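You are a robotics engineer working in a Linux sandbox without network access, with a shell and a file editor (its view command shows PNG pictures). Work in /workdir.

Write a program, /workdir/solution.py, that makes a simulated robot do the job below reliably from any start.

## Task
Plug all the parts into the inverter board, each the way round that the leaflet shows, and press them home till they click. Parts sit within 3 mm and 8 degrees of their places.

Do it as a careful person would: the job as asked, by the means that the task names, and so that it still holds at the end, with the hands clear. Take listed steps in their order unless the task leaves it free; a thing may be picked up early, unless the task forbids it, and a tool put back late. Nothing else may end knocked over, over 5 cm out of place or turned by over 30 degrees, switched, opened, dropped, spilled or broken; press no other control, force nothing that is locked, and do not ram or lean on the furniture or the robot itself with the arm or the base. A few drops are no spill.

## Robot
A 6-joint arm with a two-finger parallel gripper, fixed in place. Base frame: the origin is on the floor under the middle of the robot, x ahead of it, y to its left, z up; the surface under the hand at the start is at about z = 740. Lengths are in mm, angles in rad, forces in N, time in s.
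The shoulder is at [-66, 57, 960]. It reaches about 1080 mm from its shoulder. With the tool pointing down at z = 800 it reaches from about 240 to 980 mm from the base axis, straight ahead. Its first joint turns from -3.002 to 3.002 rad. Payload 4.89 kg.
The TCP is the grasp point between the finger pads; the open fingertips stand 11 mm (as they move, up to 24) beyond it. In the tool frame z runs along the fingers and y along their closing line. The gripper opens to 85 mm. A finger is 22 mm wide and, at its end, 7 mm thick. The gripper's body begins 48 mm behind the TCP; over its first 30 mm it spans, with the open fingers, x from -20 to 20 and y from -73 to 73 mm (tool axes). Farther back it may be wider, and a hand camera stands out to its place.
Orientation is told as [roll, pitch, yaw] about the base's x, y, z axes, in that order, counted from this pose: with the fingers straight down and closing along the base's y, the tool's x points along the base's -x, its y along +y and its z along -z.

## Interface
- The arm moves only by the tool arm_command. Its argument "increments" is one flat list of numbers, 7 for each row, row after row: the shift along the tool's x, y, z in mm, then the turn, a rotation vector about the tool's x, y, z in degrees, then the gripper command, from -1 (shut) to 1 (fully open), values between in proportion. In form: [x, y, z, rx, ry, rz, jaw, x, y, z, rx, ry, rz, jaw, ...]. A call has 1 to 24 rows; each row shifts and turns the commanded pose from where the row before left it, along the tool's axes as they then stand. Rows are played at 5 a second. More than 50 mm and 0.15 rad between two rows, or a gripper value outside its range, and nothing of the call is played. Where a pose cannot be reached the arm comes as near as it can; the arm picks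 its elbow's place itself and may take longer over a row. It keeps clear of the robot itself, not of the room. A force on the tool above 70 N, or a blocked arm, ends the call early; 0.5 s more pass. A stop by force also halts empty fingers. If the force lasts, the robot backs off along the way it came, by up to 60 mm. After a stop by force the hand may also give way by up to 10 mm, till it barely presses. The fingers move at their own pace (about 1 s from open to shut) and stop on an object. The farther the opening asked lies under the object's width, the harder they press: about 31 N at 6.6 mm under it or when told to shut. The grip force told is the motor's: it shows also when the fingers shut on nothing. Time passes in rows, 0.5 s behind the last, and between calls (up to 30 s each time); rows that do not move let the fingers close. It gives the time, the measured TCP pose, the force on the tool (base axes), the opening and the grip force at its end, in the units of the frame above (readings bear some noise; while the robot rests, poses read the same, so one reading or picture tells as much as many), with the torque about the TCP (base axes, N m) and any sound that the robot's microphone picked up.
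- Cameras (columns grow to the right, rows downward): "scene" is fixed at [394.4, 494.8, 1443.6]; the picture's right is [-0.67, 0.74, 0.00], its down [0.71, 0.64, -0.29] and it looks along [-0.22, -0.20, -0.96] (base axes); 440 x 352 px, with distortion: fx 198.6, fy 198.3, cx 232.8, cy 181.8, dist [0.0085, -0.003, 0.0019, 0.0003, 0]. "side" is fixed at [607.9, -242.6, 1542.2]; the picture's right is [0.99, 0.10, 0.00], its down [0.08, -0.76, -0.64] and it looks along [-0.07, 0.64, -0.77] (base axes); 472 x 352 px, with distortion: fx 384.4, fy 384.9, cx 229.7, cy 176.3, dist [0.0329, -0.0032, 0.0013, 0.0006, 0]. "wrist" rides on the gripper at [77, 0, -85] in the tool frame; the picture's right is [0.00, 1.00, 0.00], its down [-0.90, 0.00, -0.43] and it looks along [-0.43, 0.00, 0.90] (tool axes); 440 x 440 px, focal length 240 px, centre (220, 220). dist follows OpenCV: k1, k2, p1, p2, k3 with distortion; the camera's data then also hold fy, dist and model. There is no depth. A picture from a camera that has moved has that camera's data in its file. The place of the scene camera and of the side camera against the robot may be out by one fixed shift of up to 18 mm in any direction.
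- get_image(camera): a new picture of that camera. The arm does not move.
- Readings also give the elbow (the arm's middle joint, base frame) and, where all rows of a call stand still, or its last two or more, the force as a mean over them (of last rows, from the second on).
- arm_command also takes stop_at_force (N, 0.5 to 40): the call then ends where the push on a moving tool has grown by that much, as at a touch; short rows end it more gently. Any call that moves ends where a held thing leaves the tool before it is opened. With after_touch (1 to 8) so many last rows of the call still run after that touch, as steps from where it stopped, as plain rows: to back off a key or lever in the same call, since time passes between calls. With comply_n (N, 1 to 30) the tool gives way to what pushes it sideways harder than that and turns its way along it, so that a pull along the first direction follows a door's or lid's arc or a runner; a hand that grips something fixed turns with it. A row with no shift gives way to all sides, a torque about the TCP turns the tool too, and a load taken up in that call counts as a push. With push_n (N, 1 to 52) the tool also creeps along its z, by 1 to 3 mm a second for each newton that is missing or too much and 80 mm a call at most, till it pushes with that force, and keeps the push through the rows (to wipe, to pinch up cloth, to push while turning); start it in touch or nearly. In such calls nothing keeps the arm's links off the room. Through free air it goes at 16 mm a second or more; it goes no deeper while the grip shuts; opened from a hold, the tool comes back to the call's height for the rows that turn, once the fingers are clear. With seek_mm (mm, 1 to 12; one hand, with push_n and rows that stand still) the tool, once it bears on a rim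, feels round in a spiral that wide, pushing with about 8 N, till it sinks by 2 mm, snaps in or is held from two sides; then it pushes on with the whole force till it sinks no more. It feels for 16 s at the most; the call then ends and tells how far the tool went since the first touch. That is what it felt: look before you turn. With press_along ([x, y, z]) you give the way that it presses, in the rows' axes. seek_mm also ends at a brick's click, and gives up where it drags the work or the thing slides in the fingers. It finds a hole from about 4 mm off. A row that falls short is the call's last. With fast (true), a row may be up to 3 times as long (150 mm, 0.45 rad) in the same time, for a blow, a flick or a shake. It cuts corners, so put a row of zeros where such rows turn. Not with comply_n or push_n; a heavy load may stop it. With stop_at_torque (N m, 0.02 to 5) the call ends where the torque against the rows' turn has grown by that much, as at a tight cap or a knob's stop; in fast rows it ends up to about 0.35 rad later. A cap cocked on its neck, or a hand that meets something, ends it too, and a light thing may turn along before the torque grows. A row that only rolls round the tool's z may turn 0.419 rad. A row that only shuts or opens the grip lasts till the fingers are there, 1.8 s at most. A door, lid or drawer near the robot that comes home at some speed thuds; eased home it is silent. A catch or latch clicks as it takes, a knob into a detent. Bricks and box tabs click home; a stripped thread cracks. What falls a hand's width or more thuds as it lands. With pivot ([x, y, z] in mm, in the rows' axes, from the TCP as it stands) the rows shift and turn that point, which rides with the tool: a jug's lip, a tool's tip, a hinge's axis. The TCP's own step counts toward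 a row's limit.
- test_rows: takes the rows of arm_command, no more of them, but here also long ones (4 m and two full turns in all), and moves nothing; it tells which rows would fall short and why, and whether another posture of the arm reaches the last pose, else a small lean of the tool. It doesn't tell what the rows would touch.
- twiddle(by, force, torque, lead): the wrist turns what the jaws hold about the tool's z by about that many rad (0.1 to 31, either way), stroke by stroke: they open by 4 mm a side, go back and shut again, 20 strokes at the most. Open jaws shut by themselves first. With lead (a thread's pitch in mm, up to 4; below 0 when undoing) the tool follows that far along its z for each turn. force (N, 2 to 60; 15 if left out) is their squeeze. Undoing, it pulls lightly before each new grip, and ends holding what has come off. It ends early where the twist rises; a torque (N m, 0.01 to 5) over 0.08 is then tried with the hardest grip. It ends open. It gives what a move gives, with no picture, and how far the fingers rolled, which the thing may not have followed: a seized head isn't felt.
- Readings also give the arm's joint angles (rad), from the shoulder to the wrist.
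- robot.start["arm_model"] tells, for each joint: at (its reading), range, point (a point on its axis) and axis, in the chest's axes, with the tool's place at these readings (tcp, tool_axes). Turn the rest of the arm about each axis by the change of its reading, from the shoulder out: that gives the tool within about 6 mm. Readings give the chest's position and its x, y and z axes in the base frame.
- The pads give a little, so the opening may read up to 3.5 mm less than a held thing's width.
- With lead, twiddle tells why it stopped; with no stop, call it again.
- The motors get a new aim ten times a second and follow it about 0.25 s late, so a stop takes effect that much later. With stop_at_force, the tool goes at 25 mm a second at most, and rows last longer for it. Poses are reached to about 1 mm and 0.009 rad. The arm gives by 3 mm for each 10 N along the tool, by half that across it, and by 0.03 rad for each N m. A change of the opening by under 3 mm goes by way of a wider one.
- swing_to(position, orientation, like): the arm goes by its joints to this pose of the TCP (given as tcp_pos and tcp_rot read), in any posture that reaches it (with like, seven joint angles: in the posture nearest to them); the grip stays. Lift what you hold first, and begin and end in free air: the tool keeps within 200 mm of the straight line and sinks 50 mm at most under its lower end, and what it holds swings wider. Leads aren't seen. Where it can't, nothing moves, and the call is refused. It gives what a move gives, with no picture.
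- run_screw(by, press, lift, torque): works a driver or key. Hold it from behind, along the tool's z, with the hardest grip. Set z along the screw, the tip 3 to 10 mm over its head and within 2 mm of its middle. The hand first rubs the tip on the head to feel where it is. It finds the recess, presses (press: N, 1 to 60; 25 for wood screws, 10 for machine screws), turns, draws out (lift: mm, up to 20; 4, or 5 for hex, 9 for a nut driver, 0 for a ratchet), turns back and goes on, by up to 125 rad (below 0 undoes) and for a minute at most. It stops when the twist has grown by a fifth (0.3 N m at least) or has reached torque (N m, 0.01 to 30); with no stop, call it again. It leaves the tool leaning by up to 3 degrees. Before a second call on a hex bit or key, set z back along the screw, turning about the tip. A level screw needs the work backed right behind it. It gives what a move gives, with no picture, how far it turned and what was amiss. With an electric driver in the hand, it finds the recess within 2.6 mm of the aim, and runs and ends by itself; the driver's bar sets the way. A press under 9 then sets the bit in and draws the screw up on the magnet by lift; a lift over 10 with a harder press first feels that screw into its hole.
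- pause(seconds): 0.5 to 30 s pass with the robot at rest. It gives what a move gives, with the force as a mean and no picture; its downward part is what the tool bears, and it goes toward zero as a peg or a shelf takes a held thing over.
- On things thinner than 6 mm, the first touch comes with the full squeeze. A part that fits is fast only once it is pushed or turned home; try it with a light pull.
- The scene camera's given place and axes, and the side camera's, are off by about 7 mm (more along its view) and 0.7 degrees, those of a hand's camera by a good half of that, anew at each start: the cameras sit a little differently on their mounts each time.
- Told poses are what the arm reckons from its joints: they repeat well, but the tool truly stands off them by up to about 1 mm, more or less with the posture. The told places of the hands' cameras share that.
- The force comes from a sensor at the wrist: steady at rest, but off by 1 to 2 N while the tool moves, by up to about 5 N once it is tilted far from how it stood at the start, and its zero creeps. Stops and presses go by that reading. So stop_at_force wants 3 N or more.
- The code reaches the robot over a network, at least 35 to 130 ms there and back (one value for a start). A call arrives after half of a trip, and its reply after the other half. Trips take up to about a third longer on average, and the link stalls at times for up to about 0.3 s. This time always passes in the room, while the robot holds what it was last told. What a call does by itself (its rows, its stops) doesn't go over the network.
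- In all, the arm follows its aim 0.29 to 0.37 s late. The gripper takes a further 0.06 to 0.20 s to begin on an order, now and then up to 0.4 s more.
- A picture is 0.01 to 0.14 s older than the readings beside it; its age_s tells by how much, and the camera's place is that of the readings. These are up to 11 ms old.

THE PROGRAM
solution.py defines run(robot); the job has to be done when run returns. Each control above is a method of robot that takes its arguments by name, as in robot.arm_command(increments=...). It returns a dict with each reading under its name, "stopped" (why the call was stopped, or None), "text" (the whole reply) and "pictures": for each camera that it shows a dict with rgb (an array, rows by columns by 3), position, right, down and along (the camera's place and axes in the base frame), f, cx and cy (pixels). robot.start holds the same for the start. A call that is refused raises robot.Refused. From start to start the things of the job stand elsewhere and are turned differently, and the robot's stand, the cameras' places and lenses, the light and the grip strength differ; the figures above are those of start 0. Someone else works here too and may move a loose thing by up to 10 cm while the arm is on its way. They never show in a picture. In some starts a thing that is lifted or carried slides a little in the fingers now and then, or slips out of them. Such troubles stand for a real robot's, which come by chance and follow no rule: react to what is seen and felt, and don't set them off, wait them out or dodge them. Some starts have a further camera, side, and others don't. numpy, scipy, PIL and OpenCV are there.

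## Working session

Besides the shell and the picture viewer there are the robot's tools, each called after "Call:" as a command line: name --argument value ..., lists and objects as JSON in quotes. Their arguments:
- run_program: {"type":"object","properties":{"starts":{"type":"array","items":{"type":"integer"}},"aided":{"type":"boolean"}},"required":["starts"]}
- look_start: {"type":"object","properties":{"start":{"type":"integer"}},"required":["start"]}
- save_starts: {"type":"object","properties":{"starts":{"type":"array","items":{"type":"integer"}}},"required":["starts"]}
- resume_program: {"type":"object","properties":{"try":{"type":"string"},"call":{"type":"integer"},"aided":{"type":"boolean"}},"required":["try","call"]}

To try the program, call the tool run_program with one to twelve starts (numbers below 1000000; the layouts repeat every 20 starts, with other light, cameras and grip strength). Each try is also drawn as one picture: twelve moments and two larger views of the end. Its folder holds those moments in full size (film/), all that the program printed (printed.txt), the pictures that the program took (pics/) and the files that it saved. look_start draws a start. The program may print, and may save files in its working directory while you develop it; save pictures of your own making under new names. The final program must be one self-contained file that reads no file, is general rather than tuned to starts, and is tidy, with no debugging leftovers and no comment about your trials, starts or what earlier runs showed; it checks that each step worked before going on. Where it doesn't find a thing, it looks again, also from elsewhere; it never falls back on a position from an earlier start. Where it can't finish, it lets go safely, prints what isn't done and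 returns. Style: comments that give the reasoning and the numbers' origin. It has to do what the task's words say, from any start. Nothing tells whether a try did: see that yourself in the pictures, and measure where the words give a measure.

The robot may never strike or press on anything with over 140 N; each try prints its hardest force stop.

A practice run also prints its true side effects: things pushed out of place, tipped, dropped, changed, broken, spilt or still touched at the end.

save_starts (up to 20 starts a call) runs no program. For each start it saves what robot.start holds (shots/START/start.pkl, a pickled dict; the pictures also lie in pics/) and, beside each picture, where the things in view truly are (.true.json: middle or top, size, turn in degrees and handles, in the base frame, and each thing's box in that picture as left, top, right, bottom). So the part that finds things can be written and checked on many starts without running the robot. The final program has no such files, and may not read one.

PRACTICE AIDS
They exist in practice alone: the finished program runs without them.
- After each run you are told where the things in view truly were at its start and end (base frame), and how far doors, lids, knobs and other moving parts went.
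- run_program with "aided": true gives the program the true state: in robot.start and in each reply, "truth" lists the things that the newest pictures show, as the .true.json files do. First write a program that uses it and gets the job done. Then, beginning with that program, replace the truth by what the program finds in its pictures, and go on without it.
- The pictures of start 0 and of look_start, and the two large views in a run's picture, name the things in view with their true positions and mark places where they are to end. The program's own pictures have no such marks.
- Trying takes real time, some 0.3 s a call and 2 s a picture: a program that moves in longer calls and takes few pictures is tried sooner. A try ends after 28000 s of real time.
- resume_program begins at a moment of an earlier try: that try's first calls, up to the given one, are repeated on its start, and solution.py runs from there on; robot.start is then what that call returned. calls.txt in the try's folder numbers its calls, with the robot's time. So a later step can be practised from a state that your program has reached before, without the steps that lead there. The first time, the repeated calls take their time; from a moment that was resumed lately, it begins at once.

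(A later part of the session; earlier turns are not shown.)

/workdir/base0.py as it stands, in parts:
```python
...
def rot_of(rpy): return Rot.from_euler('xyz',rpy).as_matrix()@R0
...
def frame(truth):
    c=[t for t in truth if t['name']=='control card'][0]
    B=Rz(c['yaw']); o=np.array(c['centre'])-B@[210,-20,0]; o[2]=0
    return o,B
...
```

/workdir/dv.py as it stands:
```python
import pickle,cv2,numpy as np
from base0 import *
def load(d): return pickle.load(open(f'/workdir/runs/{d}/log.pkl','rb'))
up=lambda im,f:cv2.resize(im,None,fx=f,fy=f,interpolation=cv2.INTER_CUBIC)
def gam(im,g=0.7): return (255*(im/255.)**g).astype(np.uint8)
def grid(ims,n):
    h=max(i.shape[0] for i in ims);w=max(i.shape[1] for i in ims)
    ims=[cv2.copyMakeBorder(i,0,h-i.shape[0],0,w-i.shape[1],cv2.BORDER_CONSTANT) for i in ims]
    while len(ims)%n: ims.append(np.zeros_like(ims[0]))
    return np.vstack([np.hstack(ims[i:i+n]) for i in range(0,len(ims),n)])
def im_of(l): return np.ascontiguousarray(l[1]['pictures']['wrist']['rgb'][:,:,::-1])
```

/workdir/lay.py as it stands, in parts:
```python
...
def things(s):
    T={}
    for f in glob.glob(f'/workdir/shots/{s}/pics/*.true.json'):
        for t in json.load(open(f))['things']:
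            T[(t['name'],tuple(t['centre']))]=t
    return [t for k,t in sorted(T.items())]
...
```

View /workdir/v/a.png

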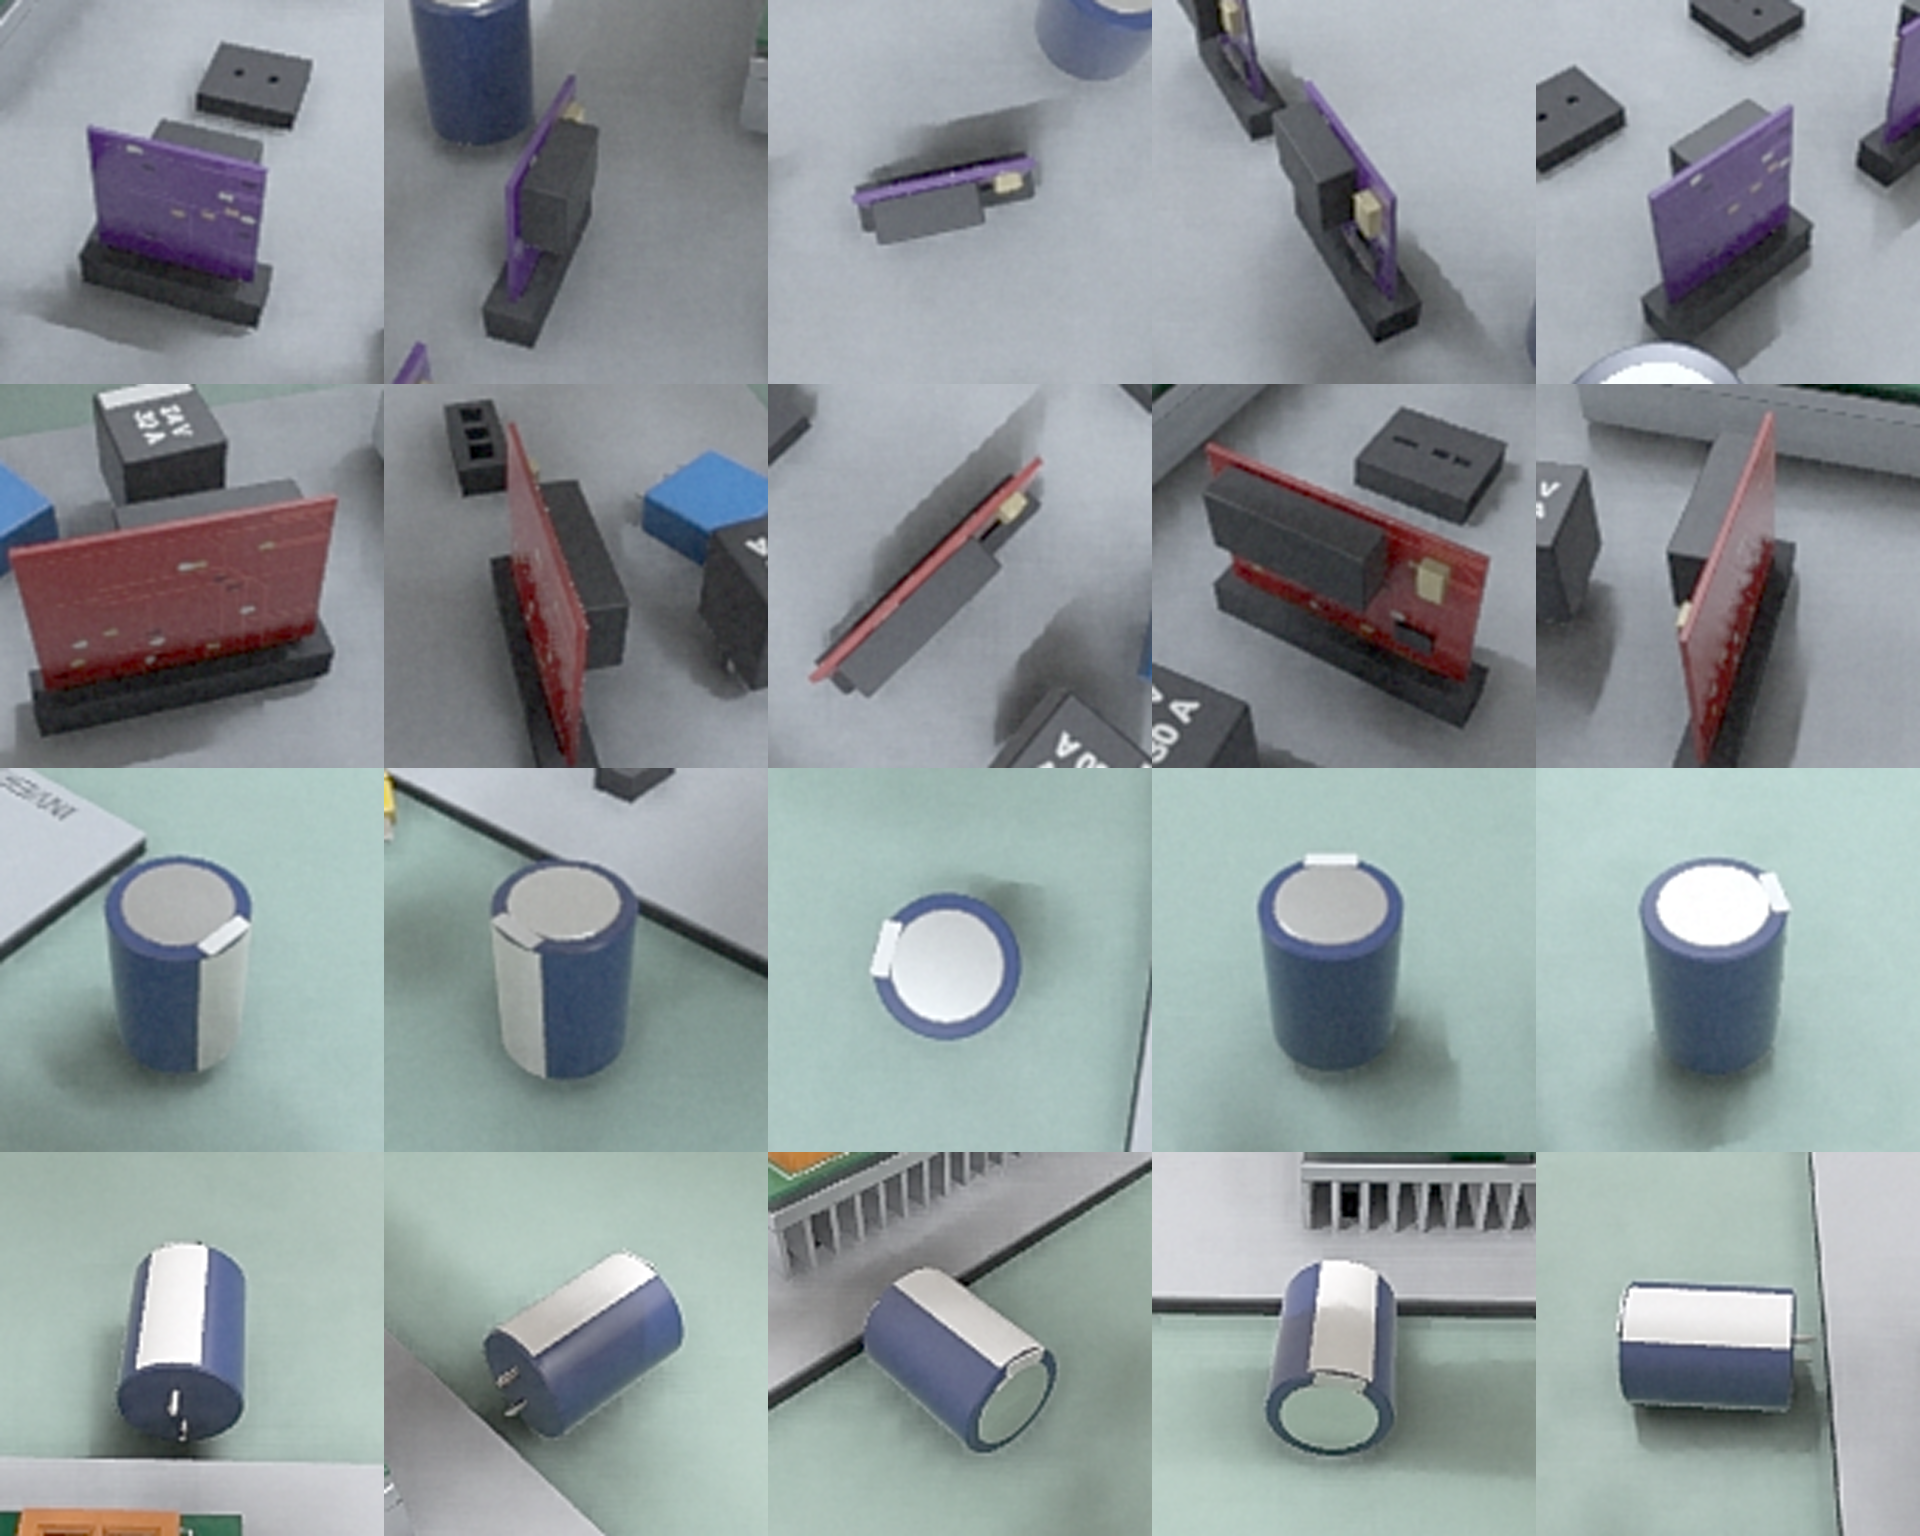

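View /workdir/v/b.png

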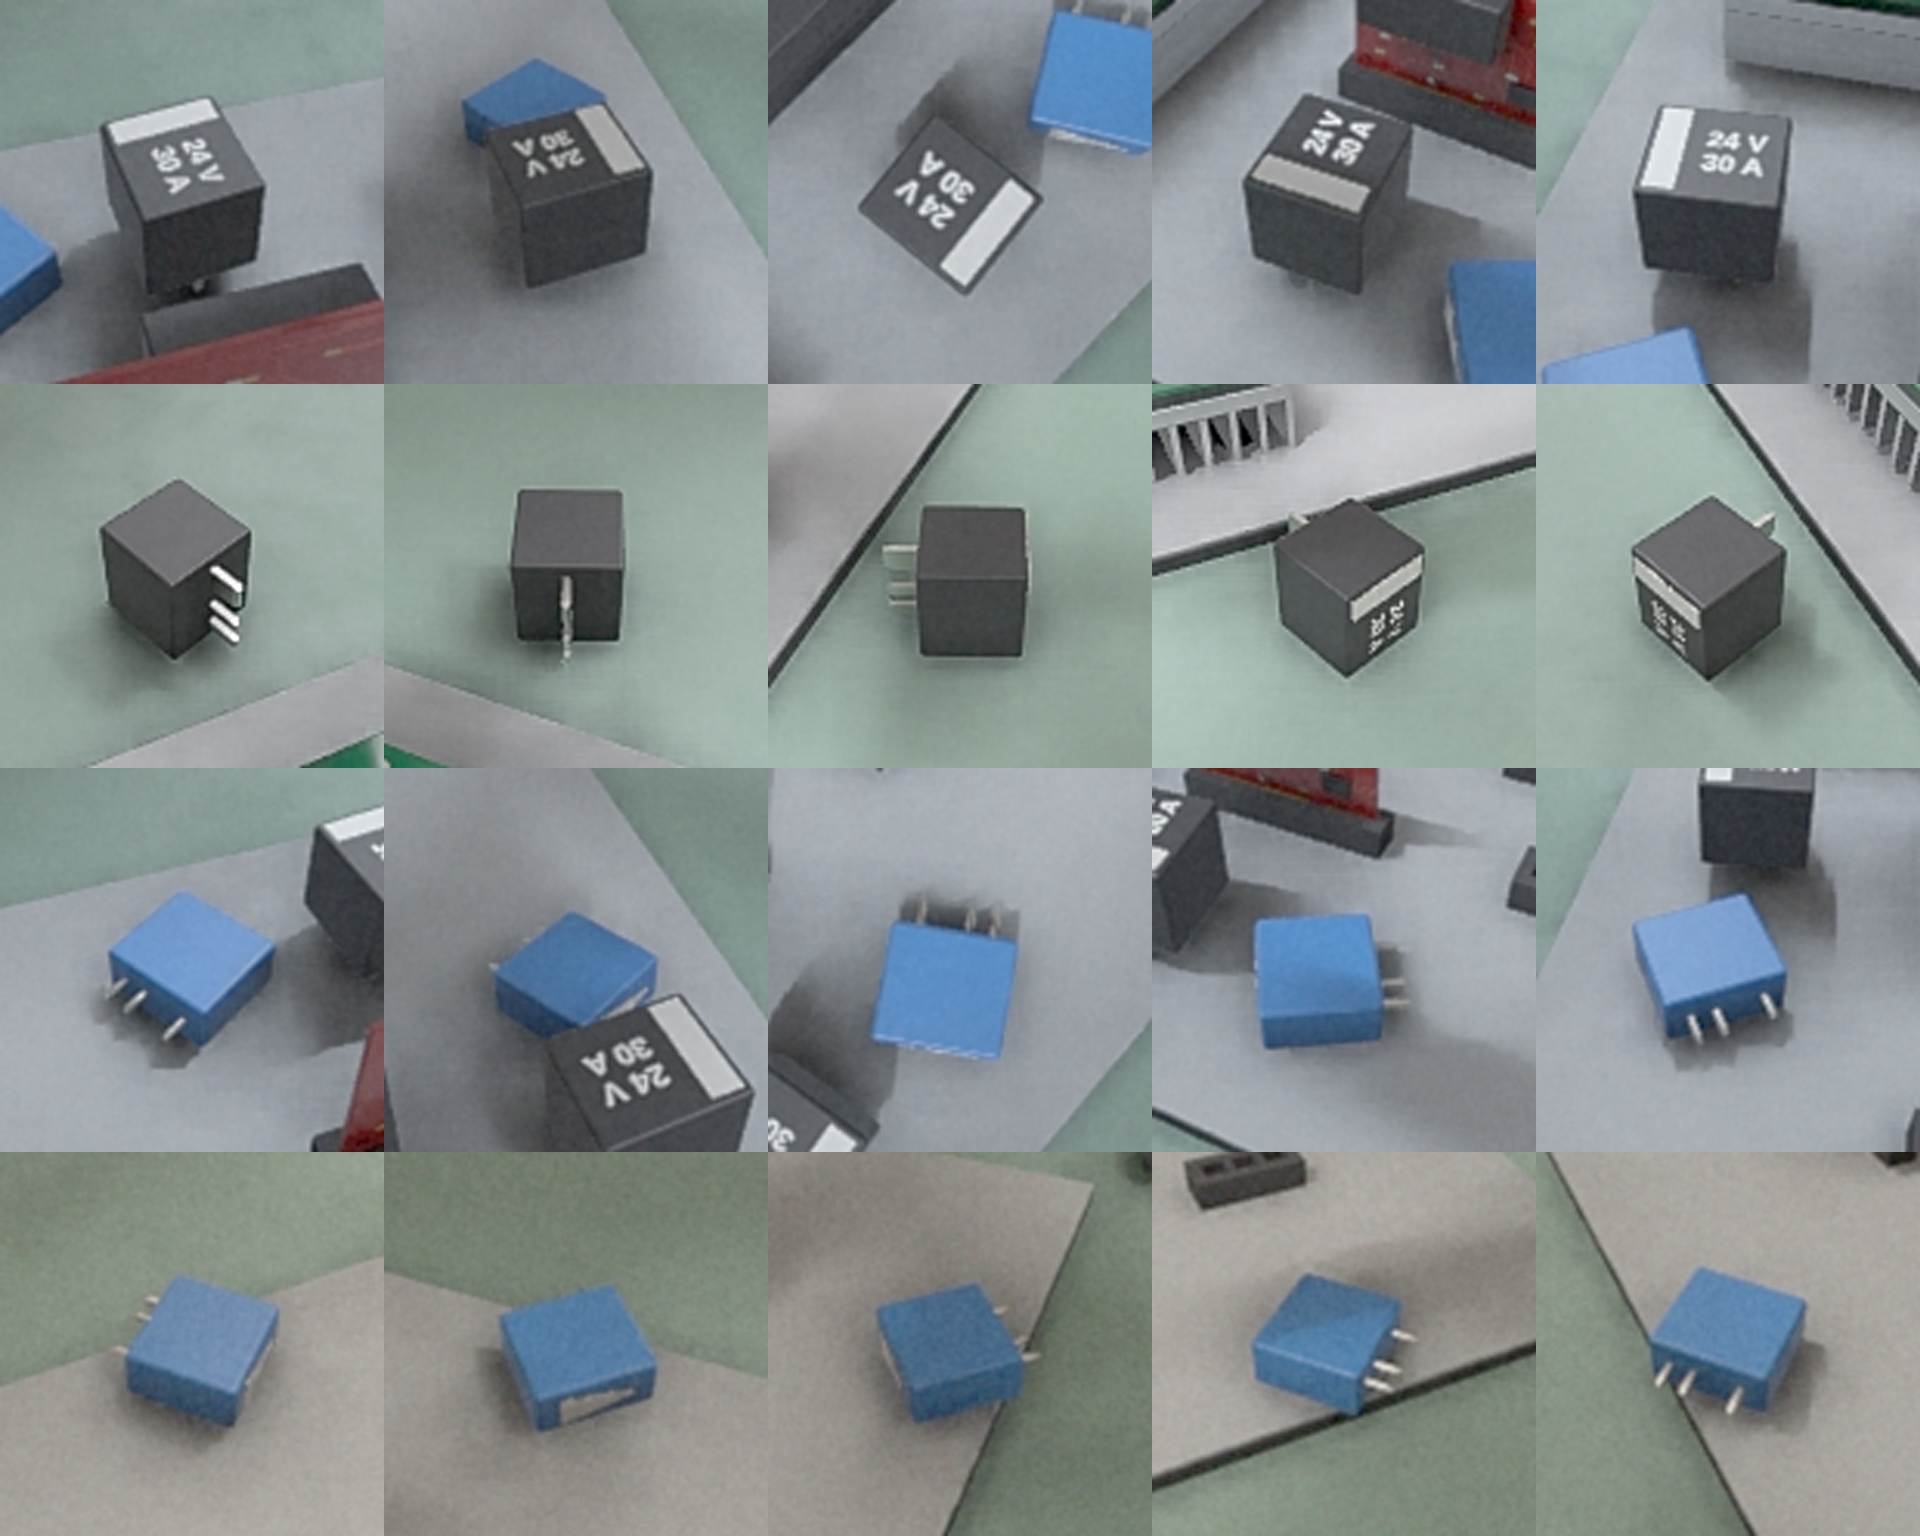

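View /workdir/v/c.png

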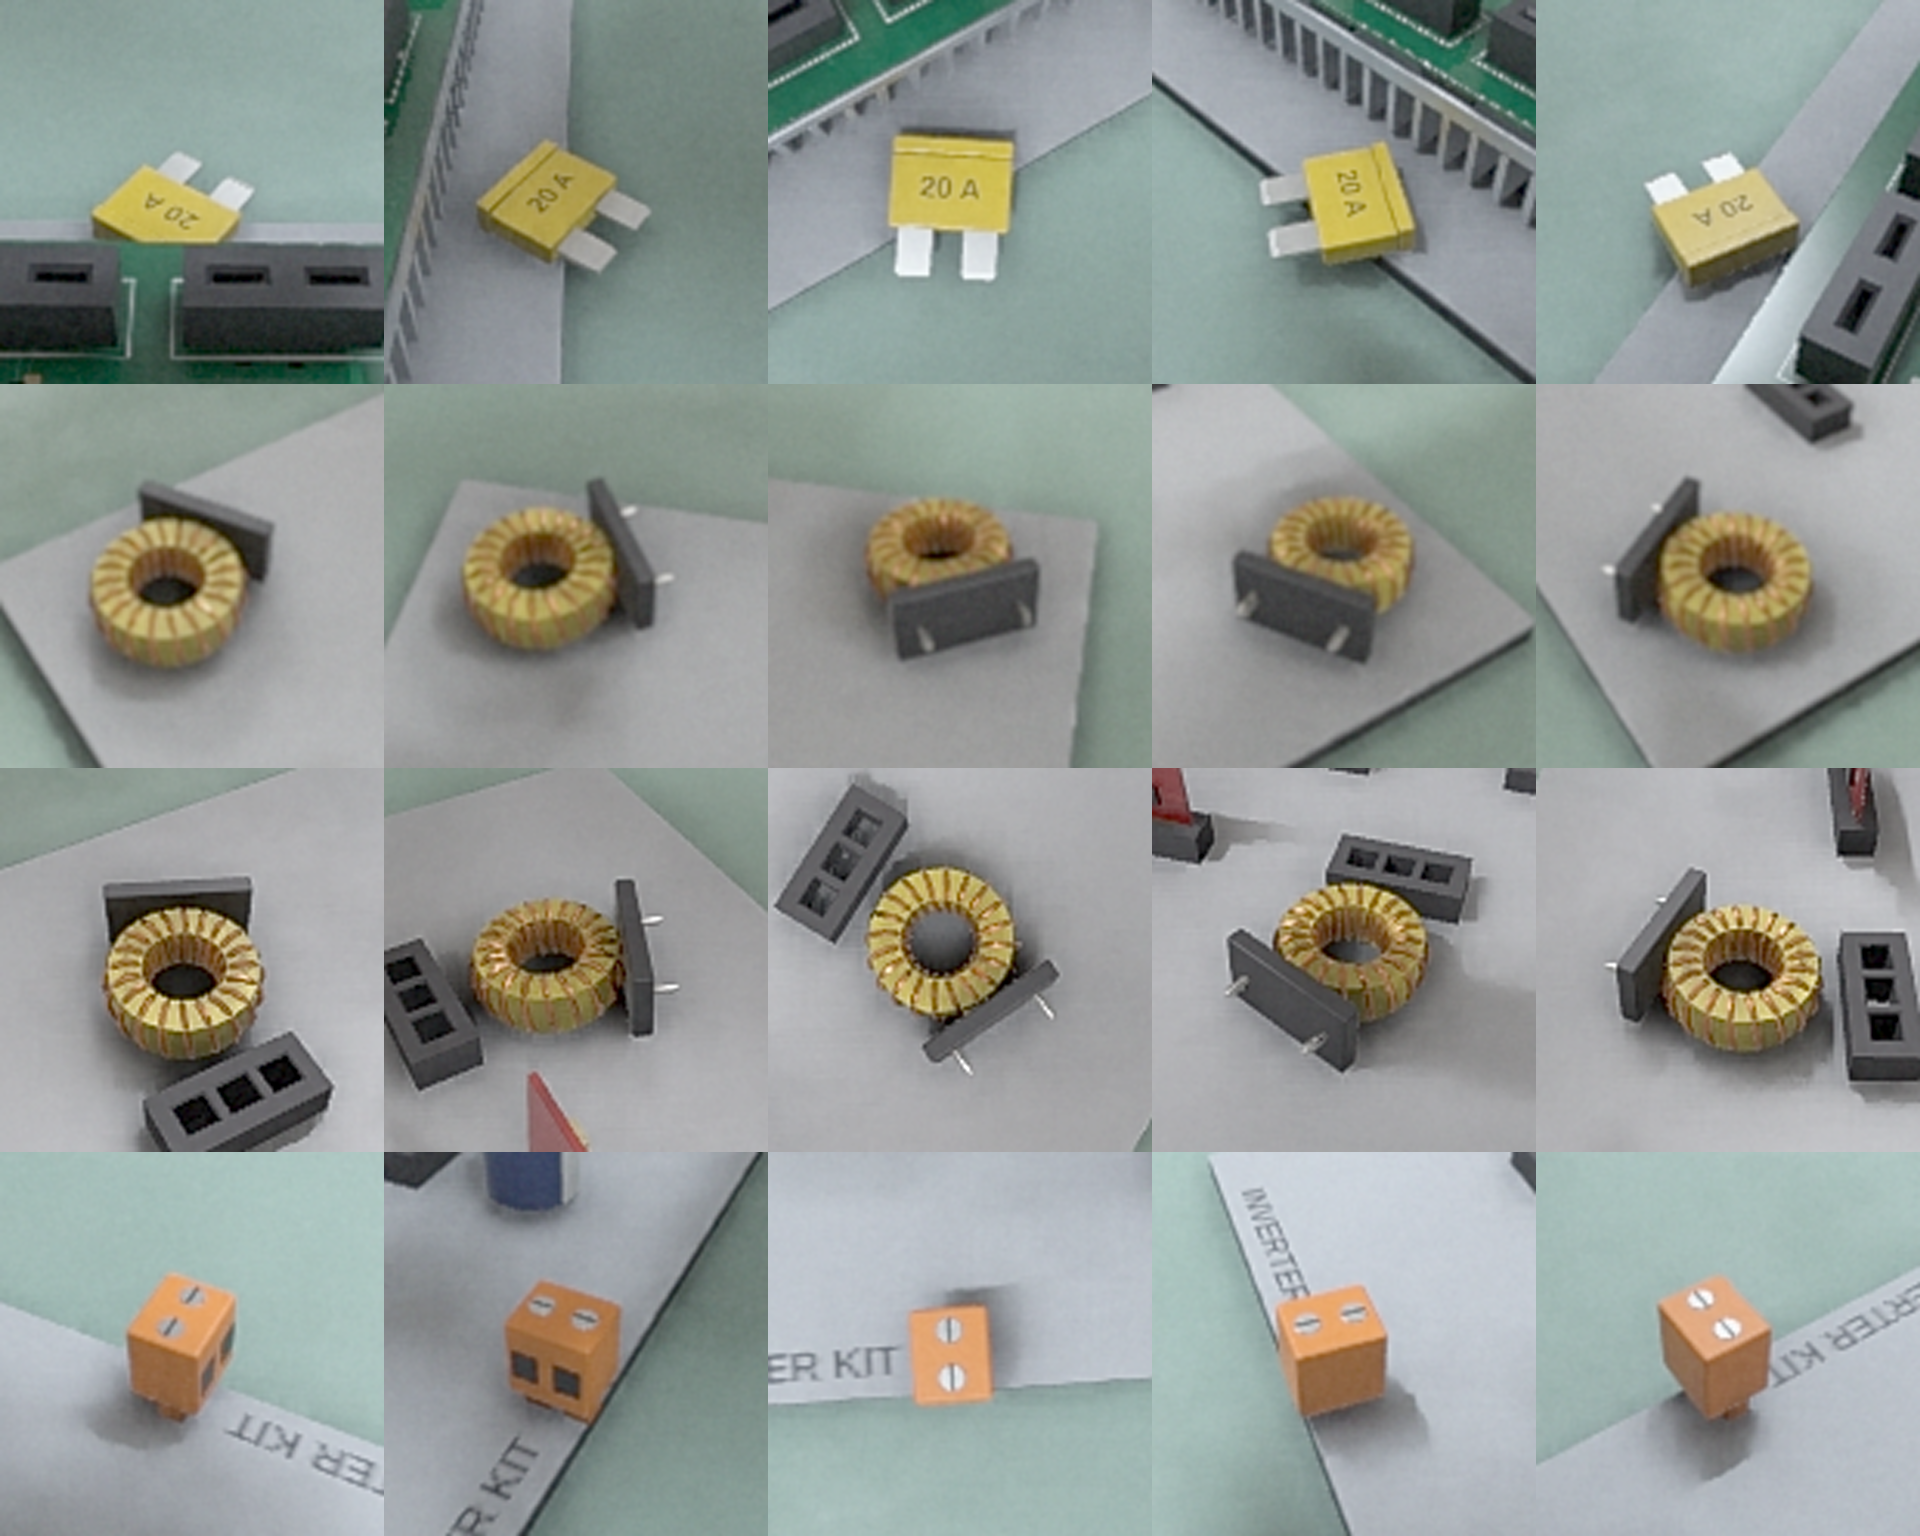

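View /workdir/v/d.png

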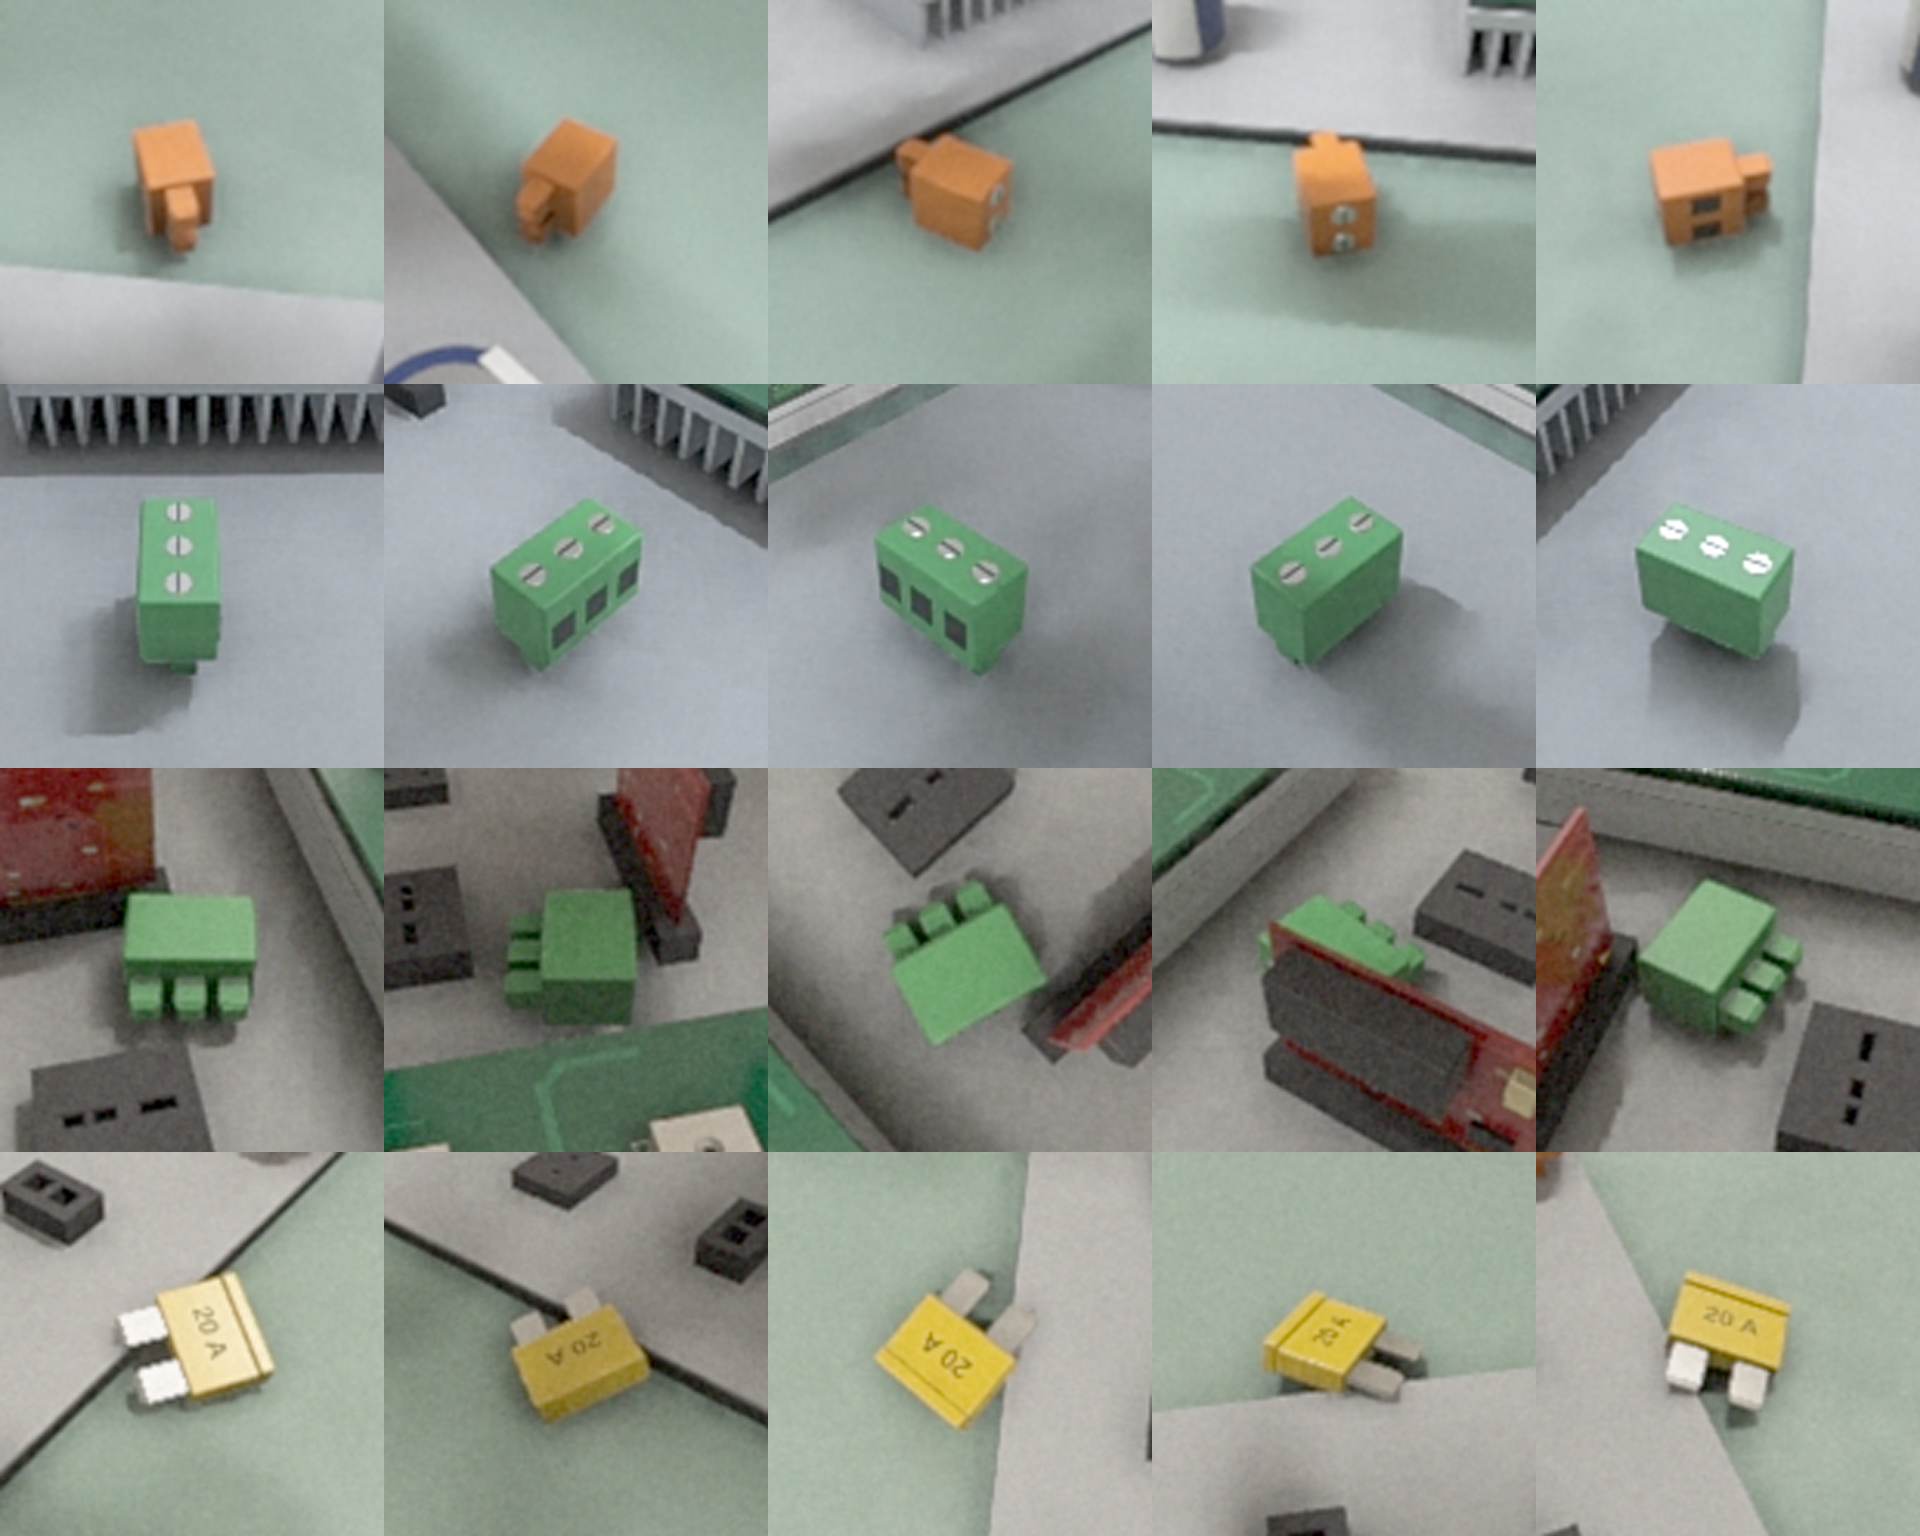

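```bash
cd /workdir
python3 - <<'E'
from dv import *
import json
for s in range(20):
    j=json.load(open(f'shots/{s}/pics/000_wrist.json')); d=pickle.load(open(f'shots/{s}/start.pkl','rb'))
    R=rot_of(d['tcp_rot']); 
    print(s,j['f'],j['cx'],j['cy'],j.get('dist'),d['pictures']['wrist']['rgb'].shape,(R.T@(np.array(j['position'])-d['tcp_pos'])).round(1),(R.T@j['along']).round(3),(R.T@j['right']).round(3), d['arm_model']['point'][0], d['chest position'], np.round(d['tcp_rot'],2))
for s in (0,7):
    L=load(f'004_start{s}'); X=[]
    for l in L:
        j=l[1]['pictures']['wrist'];d=l[2];R=rot_of(d['tcp_rot'])
        X.append(np.r_[R.T@(np.array(j['position'])-d['tcp_pos']),R.T@j['along'],R.T@j['right'],j['f'],j['age_s']])
    X=np.array(X);print(X.mean(0).round(4),X.std(0).round(4))
E
cat > rect.py <<'E'
from dv import *
def cam(l):
    j=l[1]['pictures']['wrist']; return np.array(j['position']),np.array([j['right'],j['down'],j['along']]),j['f']
def rect(l,o,B,z,u0,u1,v0,v1,s):
    u,v=np.meshgrid(np.arange(u0,u1,1/s),np.arange(v1,v0,-1/s))
    P=np.stack([u,v,u*0+z],-1)@B.T+o
    c,A,f=cam(l); q=(P-c)@A.T
    return cv2.remap(im_of(l),(220+f*q[...,0]/q[...,2]).astype('f4'),(220+f*q[...,1]/q[...,2]).astype('f4'),cv2.INTER_CUBIC)
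if __name__=='__main__':
  out=[]
  for s in (0,7,3,10):
    L=load(f'004_start{s}'); o,B=frame(pickle.load(open(f'shots/{s}/start.pkl','rb'))['pictures'] and __import__('lay').things(s))
    out.append(gam(rect(L[0],o,B,755,-420,420,-140,240,1.15)))
  cv2.imwrite('v/a.png',grid(out,2))
E
python3 rect.py
```

```text
0 240.3 220.0 220.0 None (440, 440, 3) [ 76.6  -0.1 -83.6] [-0.429  0.001  0.904] [-0.     1.    -0.001] [60.0, 0.0, 0.0] [-0.1, 0.1, 959.9] [-0.  0.  0.]
1 240.3 220.0 220.0 None (440, 440, 3) [ 77.1   0.4 -83.2] [-0.429  0.001  0.903] [0.002 1.    0.   ] [60.0, 0.0, 0.0] [0.0, -0.2, 959.9] [-0. -0.  0.]
2 240.3 220.0 220.0 None (440, 440, 3) [ 77.5  -0.2 -83.3] [-0.43   0.001  0.902] [-0.     1.    -0.002] [60.0, 0.0, 0.0] [-0.1, -0.1, 960.0] [ 0. -0.  0.]
3 240.3 220.0 220.0 None (440, 440, 3) [ 76.5   0.3 -83.4] [-0.431 -0.002  0.903] [-0.001  1.     0.002] [60.0, 0.0, 0.0] [-0.1, 0.1, 960.0] [ 0. -0.  0.]
4 240.3 220.0 220.0 None (440, 440, 3) [ 77.2   0.2 -83.3] [-0.431  0.     0.902] [0.001 1.    0.001] [60.0, 0.0, 0.0] [-0.1, 0.0, 959.9] [0. 0. 0.]
5 240.3 220.0 220.0 None (440, 440, 3) [ 77.    0.6 -83.5] [-0.431 -0.001  0.902] [0.    1.    0.002] [60.0, 0.0, 0.0] [-0.0, 0.0, 960.0] [-0.  0.  0.]
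6 240.3 220.0 220.0 None (440, 440, 3) [ 76.7  -0.3 -83.7] [-0.429 -0.001  0.903] [-0.002  1.    -0.   ] [60.0, 0.0, 0.0] [0.0, -0.1, 959.9] [ 0. -0.  0.]
7 240.3 220.0 220.0 None (440, 440, 3) [ 76.2  -0.  -83.5] [-0.431 -0.     0.902] [-0.  1.  0.] [60.0, 0.0, 0.0] [-0.1, 0.1, 960.2] [0. 0. 0.]
8 240.3 220.0 220.0 None (440, 440, 3) [ 77.2  -0.4 -83.7] [-0.431  0.     0.902] [0.002 1.    0.   ] [60.0, 0.0, 0.0] [-0.0, -0.1, 960.1] [0. 0. 0.]
9 240.3 220.0 220.0 None (440, 440, 3) [ 76.8  -0.3 -83.3] [-0.431 -0.001  0.902] [0.001 1.    0.001] [60.0, 0.0, 0.0] [0.1, -0.1, 959.9] [0. 0. 0.]
10 240.3 220.0 220.0 None (440, 440, 3) [ 76.7  -0.1 -83.7] [-0.431  0.001  0.902] [ 0.  1. -0.] [60.0, 0.0, 0.0] [0.0, 0.1, 960.0] [-0. -0.  0.]
11 240.3 220.0 220.0 None (440, 440, 3) [ 76.6  -0.5 -82.9] [-0.431  0.     0.902] [-0.002  1.    -0.001] [60.0, 0.0, 0.0] [-0.0, 0.1, 960.0] [0. 0. 0.]
12 240.3 220.0 220.0 None (440, 440, 3) [ 76.7   0.5 -83.1] [-0.432  0.003  0.902] [ 0.001  1.    -0.002] [60.0, 0.0, 0.0] [-0.1, -0.1, 960.2] [0. 0. 0.]
13 240.3 220.0 220.0 None (440, 440, 3) [ 77.2  -0.5 -83.4] [-0.429 -0.     0.903] [0.001 1.    0.001] [60.0, 0.0, 0.0] [0.1, -0.0, 959.9] [0. 0. 0.]
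14 240.3 220.0 220.0 None (440, 440, 3) [ 76.6  -0.2 -83.8] [-0.43   0.001  0.903] [ 0.001  1.    -0.   ] [60.0, 0.0, 0.0] [-0.1, 0.1, 960.2] [ 0.  0. -0.]
15 240.3 220.0 220.0 None (440, 440, 3) [ 76.5  -0.3 -83.5] [-0.43   0.001  0.903] [-0.     1.    -0.001] [60.0, 0.0, 0.0] [-0.1, 0.0, 959.8] [0. 0. 0.]
16 240.3 220.0 220.0 None (440, 440, 3) [ 76.6   0.2 -84. ] [-0.43  -0.001  0.903] [-0.     1.     0.001] [60.0, 0.0, 0.0] [-0.1, 0.0, 959.9] [ 0.  0. -0.]
17 240.3 220.0 220.0 None (440, 440, 3) [ 76.4  -0.1 -83.7] [-0.431 -0.001  0.902] [-0.002  1.    -0.   ] [60.0, 0.0, 0.0] [0.0, -0.0, 959.9] [-0.  0. -0.]
18 240.3 220.0 220.0 None (440, 440, 3) [ 76.4  -0.3 -83.5] [-0.43   0.001  0.903] [ 0.002  1.    -0.001] [60.0, 0.0, 0.0] [0.0, 0.1, 959.9] [ 0.  0. -0.]
19 240.3 220.0 220.0 None (440, 440, 3) [ 76.9   0.3 -83.6] [-0.429 -0.     0.903] [0.001 1.    0.   ] [60.0, 0.0, 0.0] [-0.0, -0.0, 960.1] [ 0. -0.  0.]
[ 7.68901e+01 -1.08300e-01 -8.36781e+01 -4.29800e-01  0.00000e+00
  9.02900e-01 -4.00000e-04  1.00000e+00 -2.00000e-04  2.40300e+02
  3.12000e-02] [0.3988 0.3081 0.1906 0.0012 0.0012 0.0006 0.0008 0.     0.0014 0.
 0.0097]
[ 7.69168e+01 -1.13600e-01 -8.35987e+01 -4.30200e-01 -1.00000e-04
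  9.02700e-01  3.00000e-04  1.00000e+00  2.00000e-04  2.40300e+02
  4.01000e-02] [0.3946 0.3429 0.2087 0.0009 0.001  0.0005 0.0009 0.     0.0009 0.
 0.0085]
```

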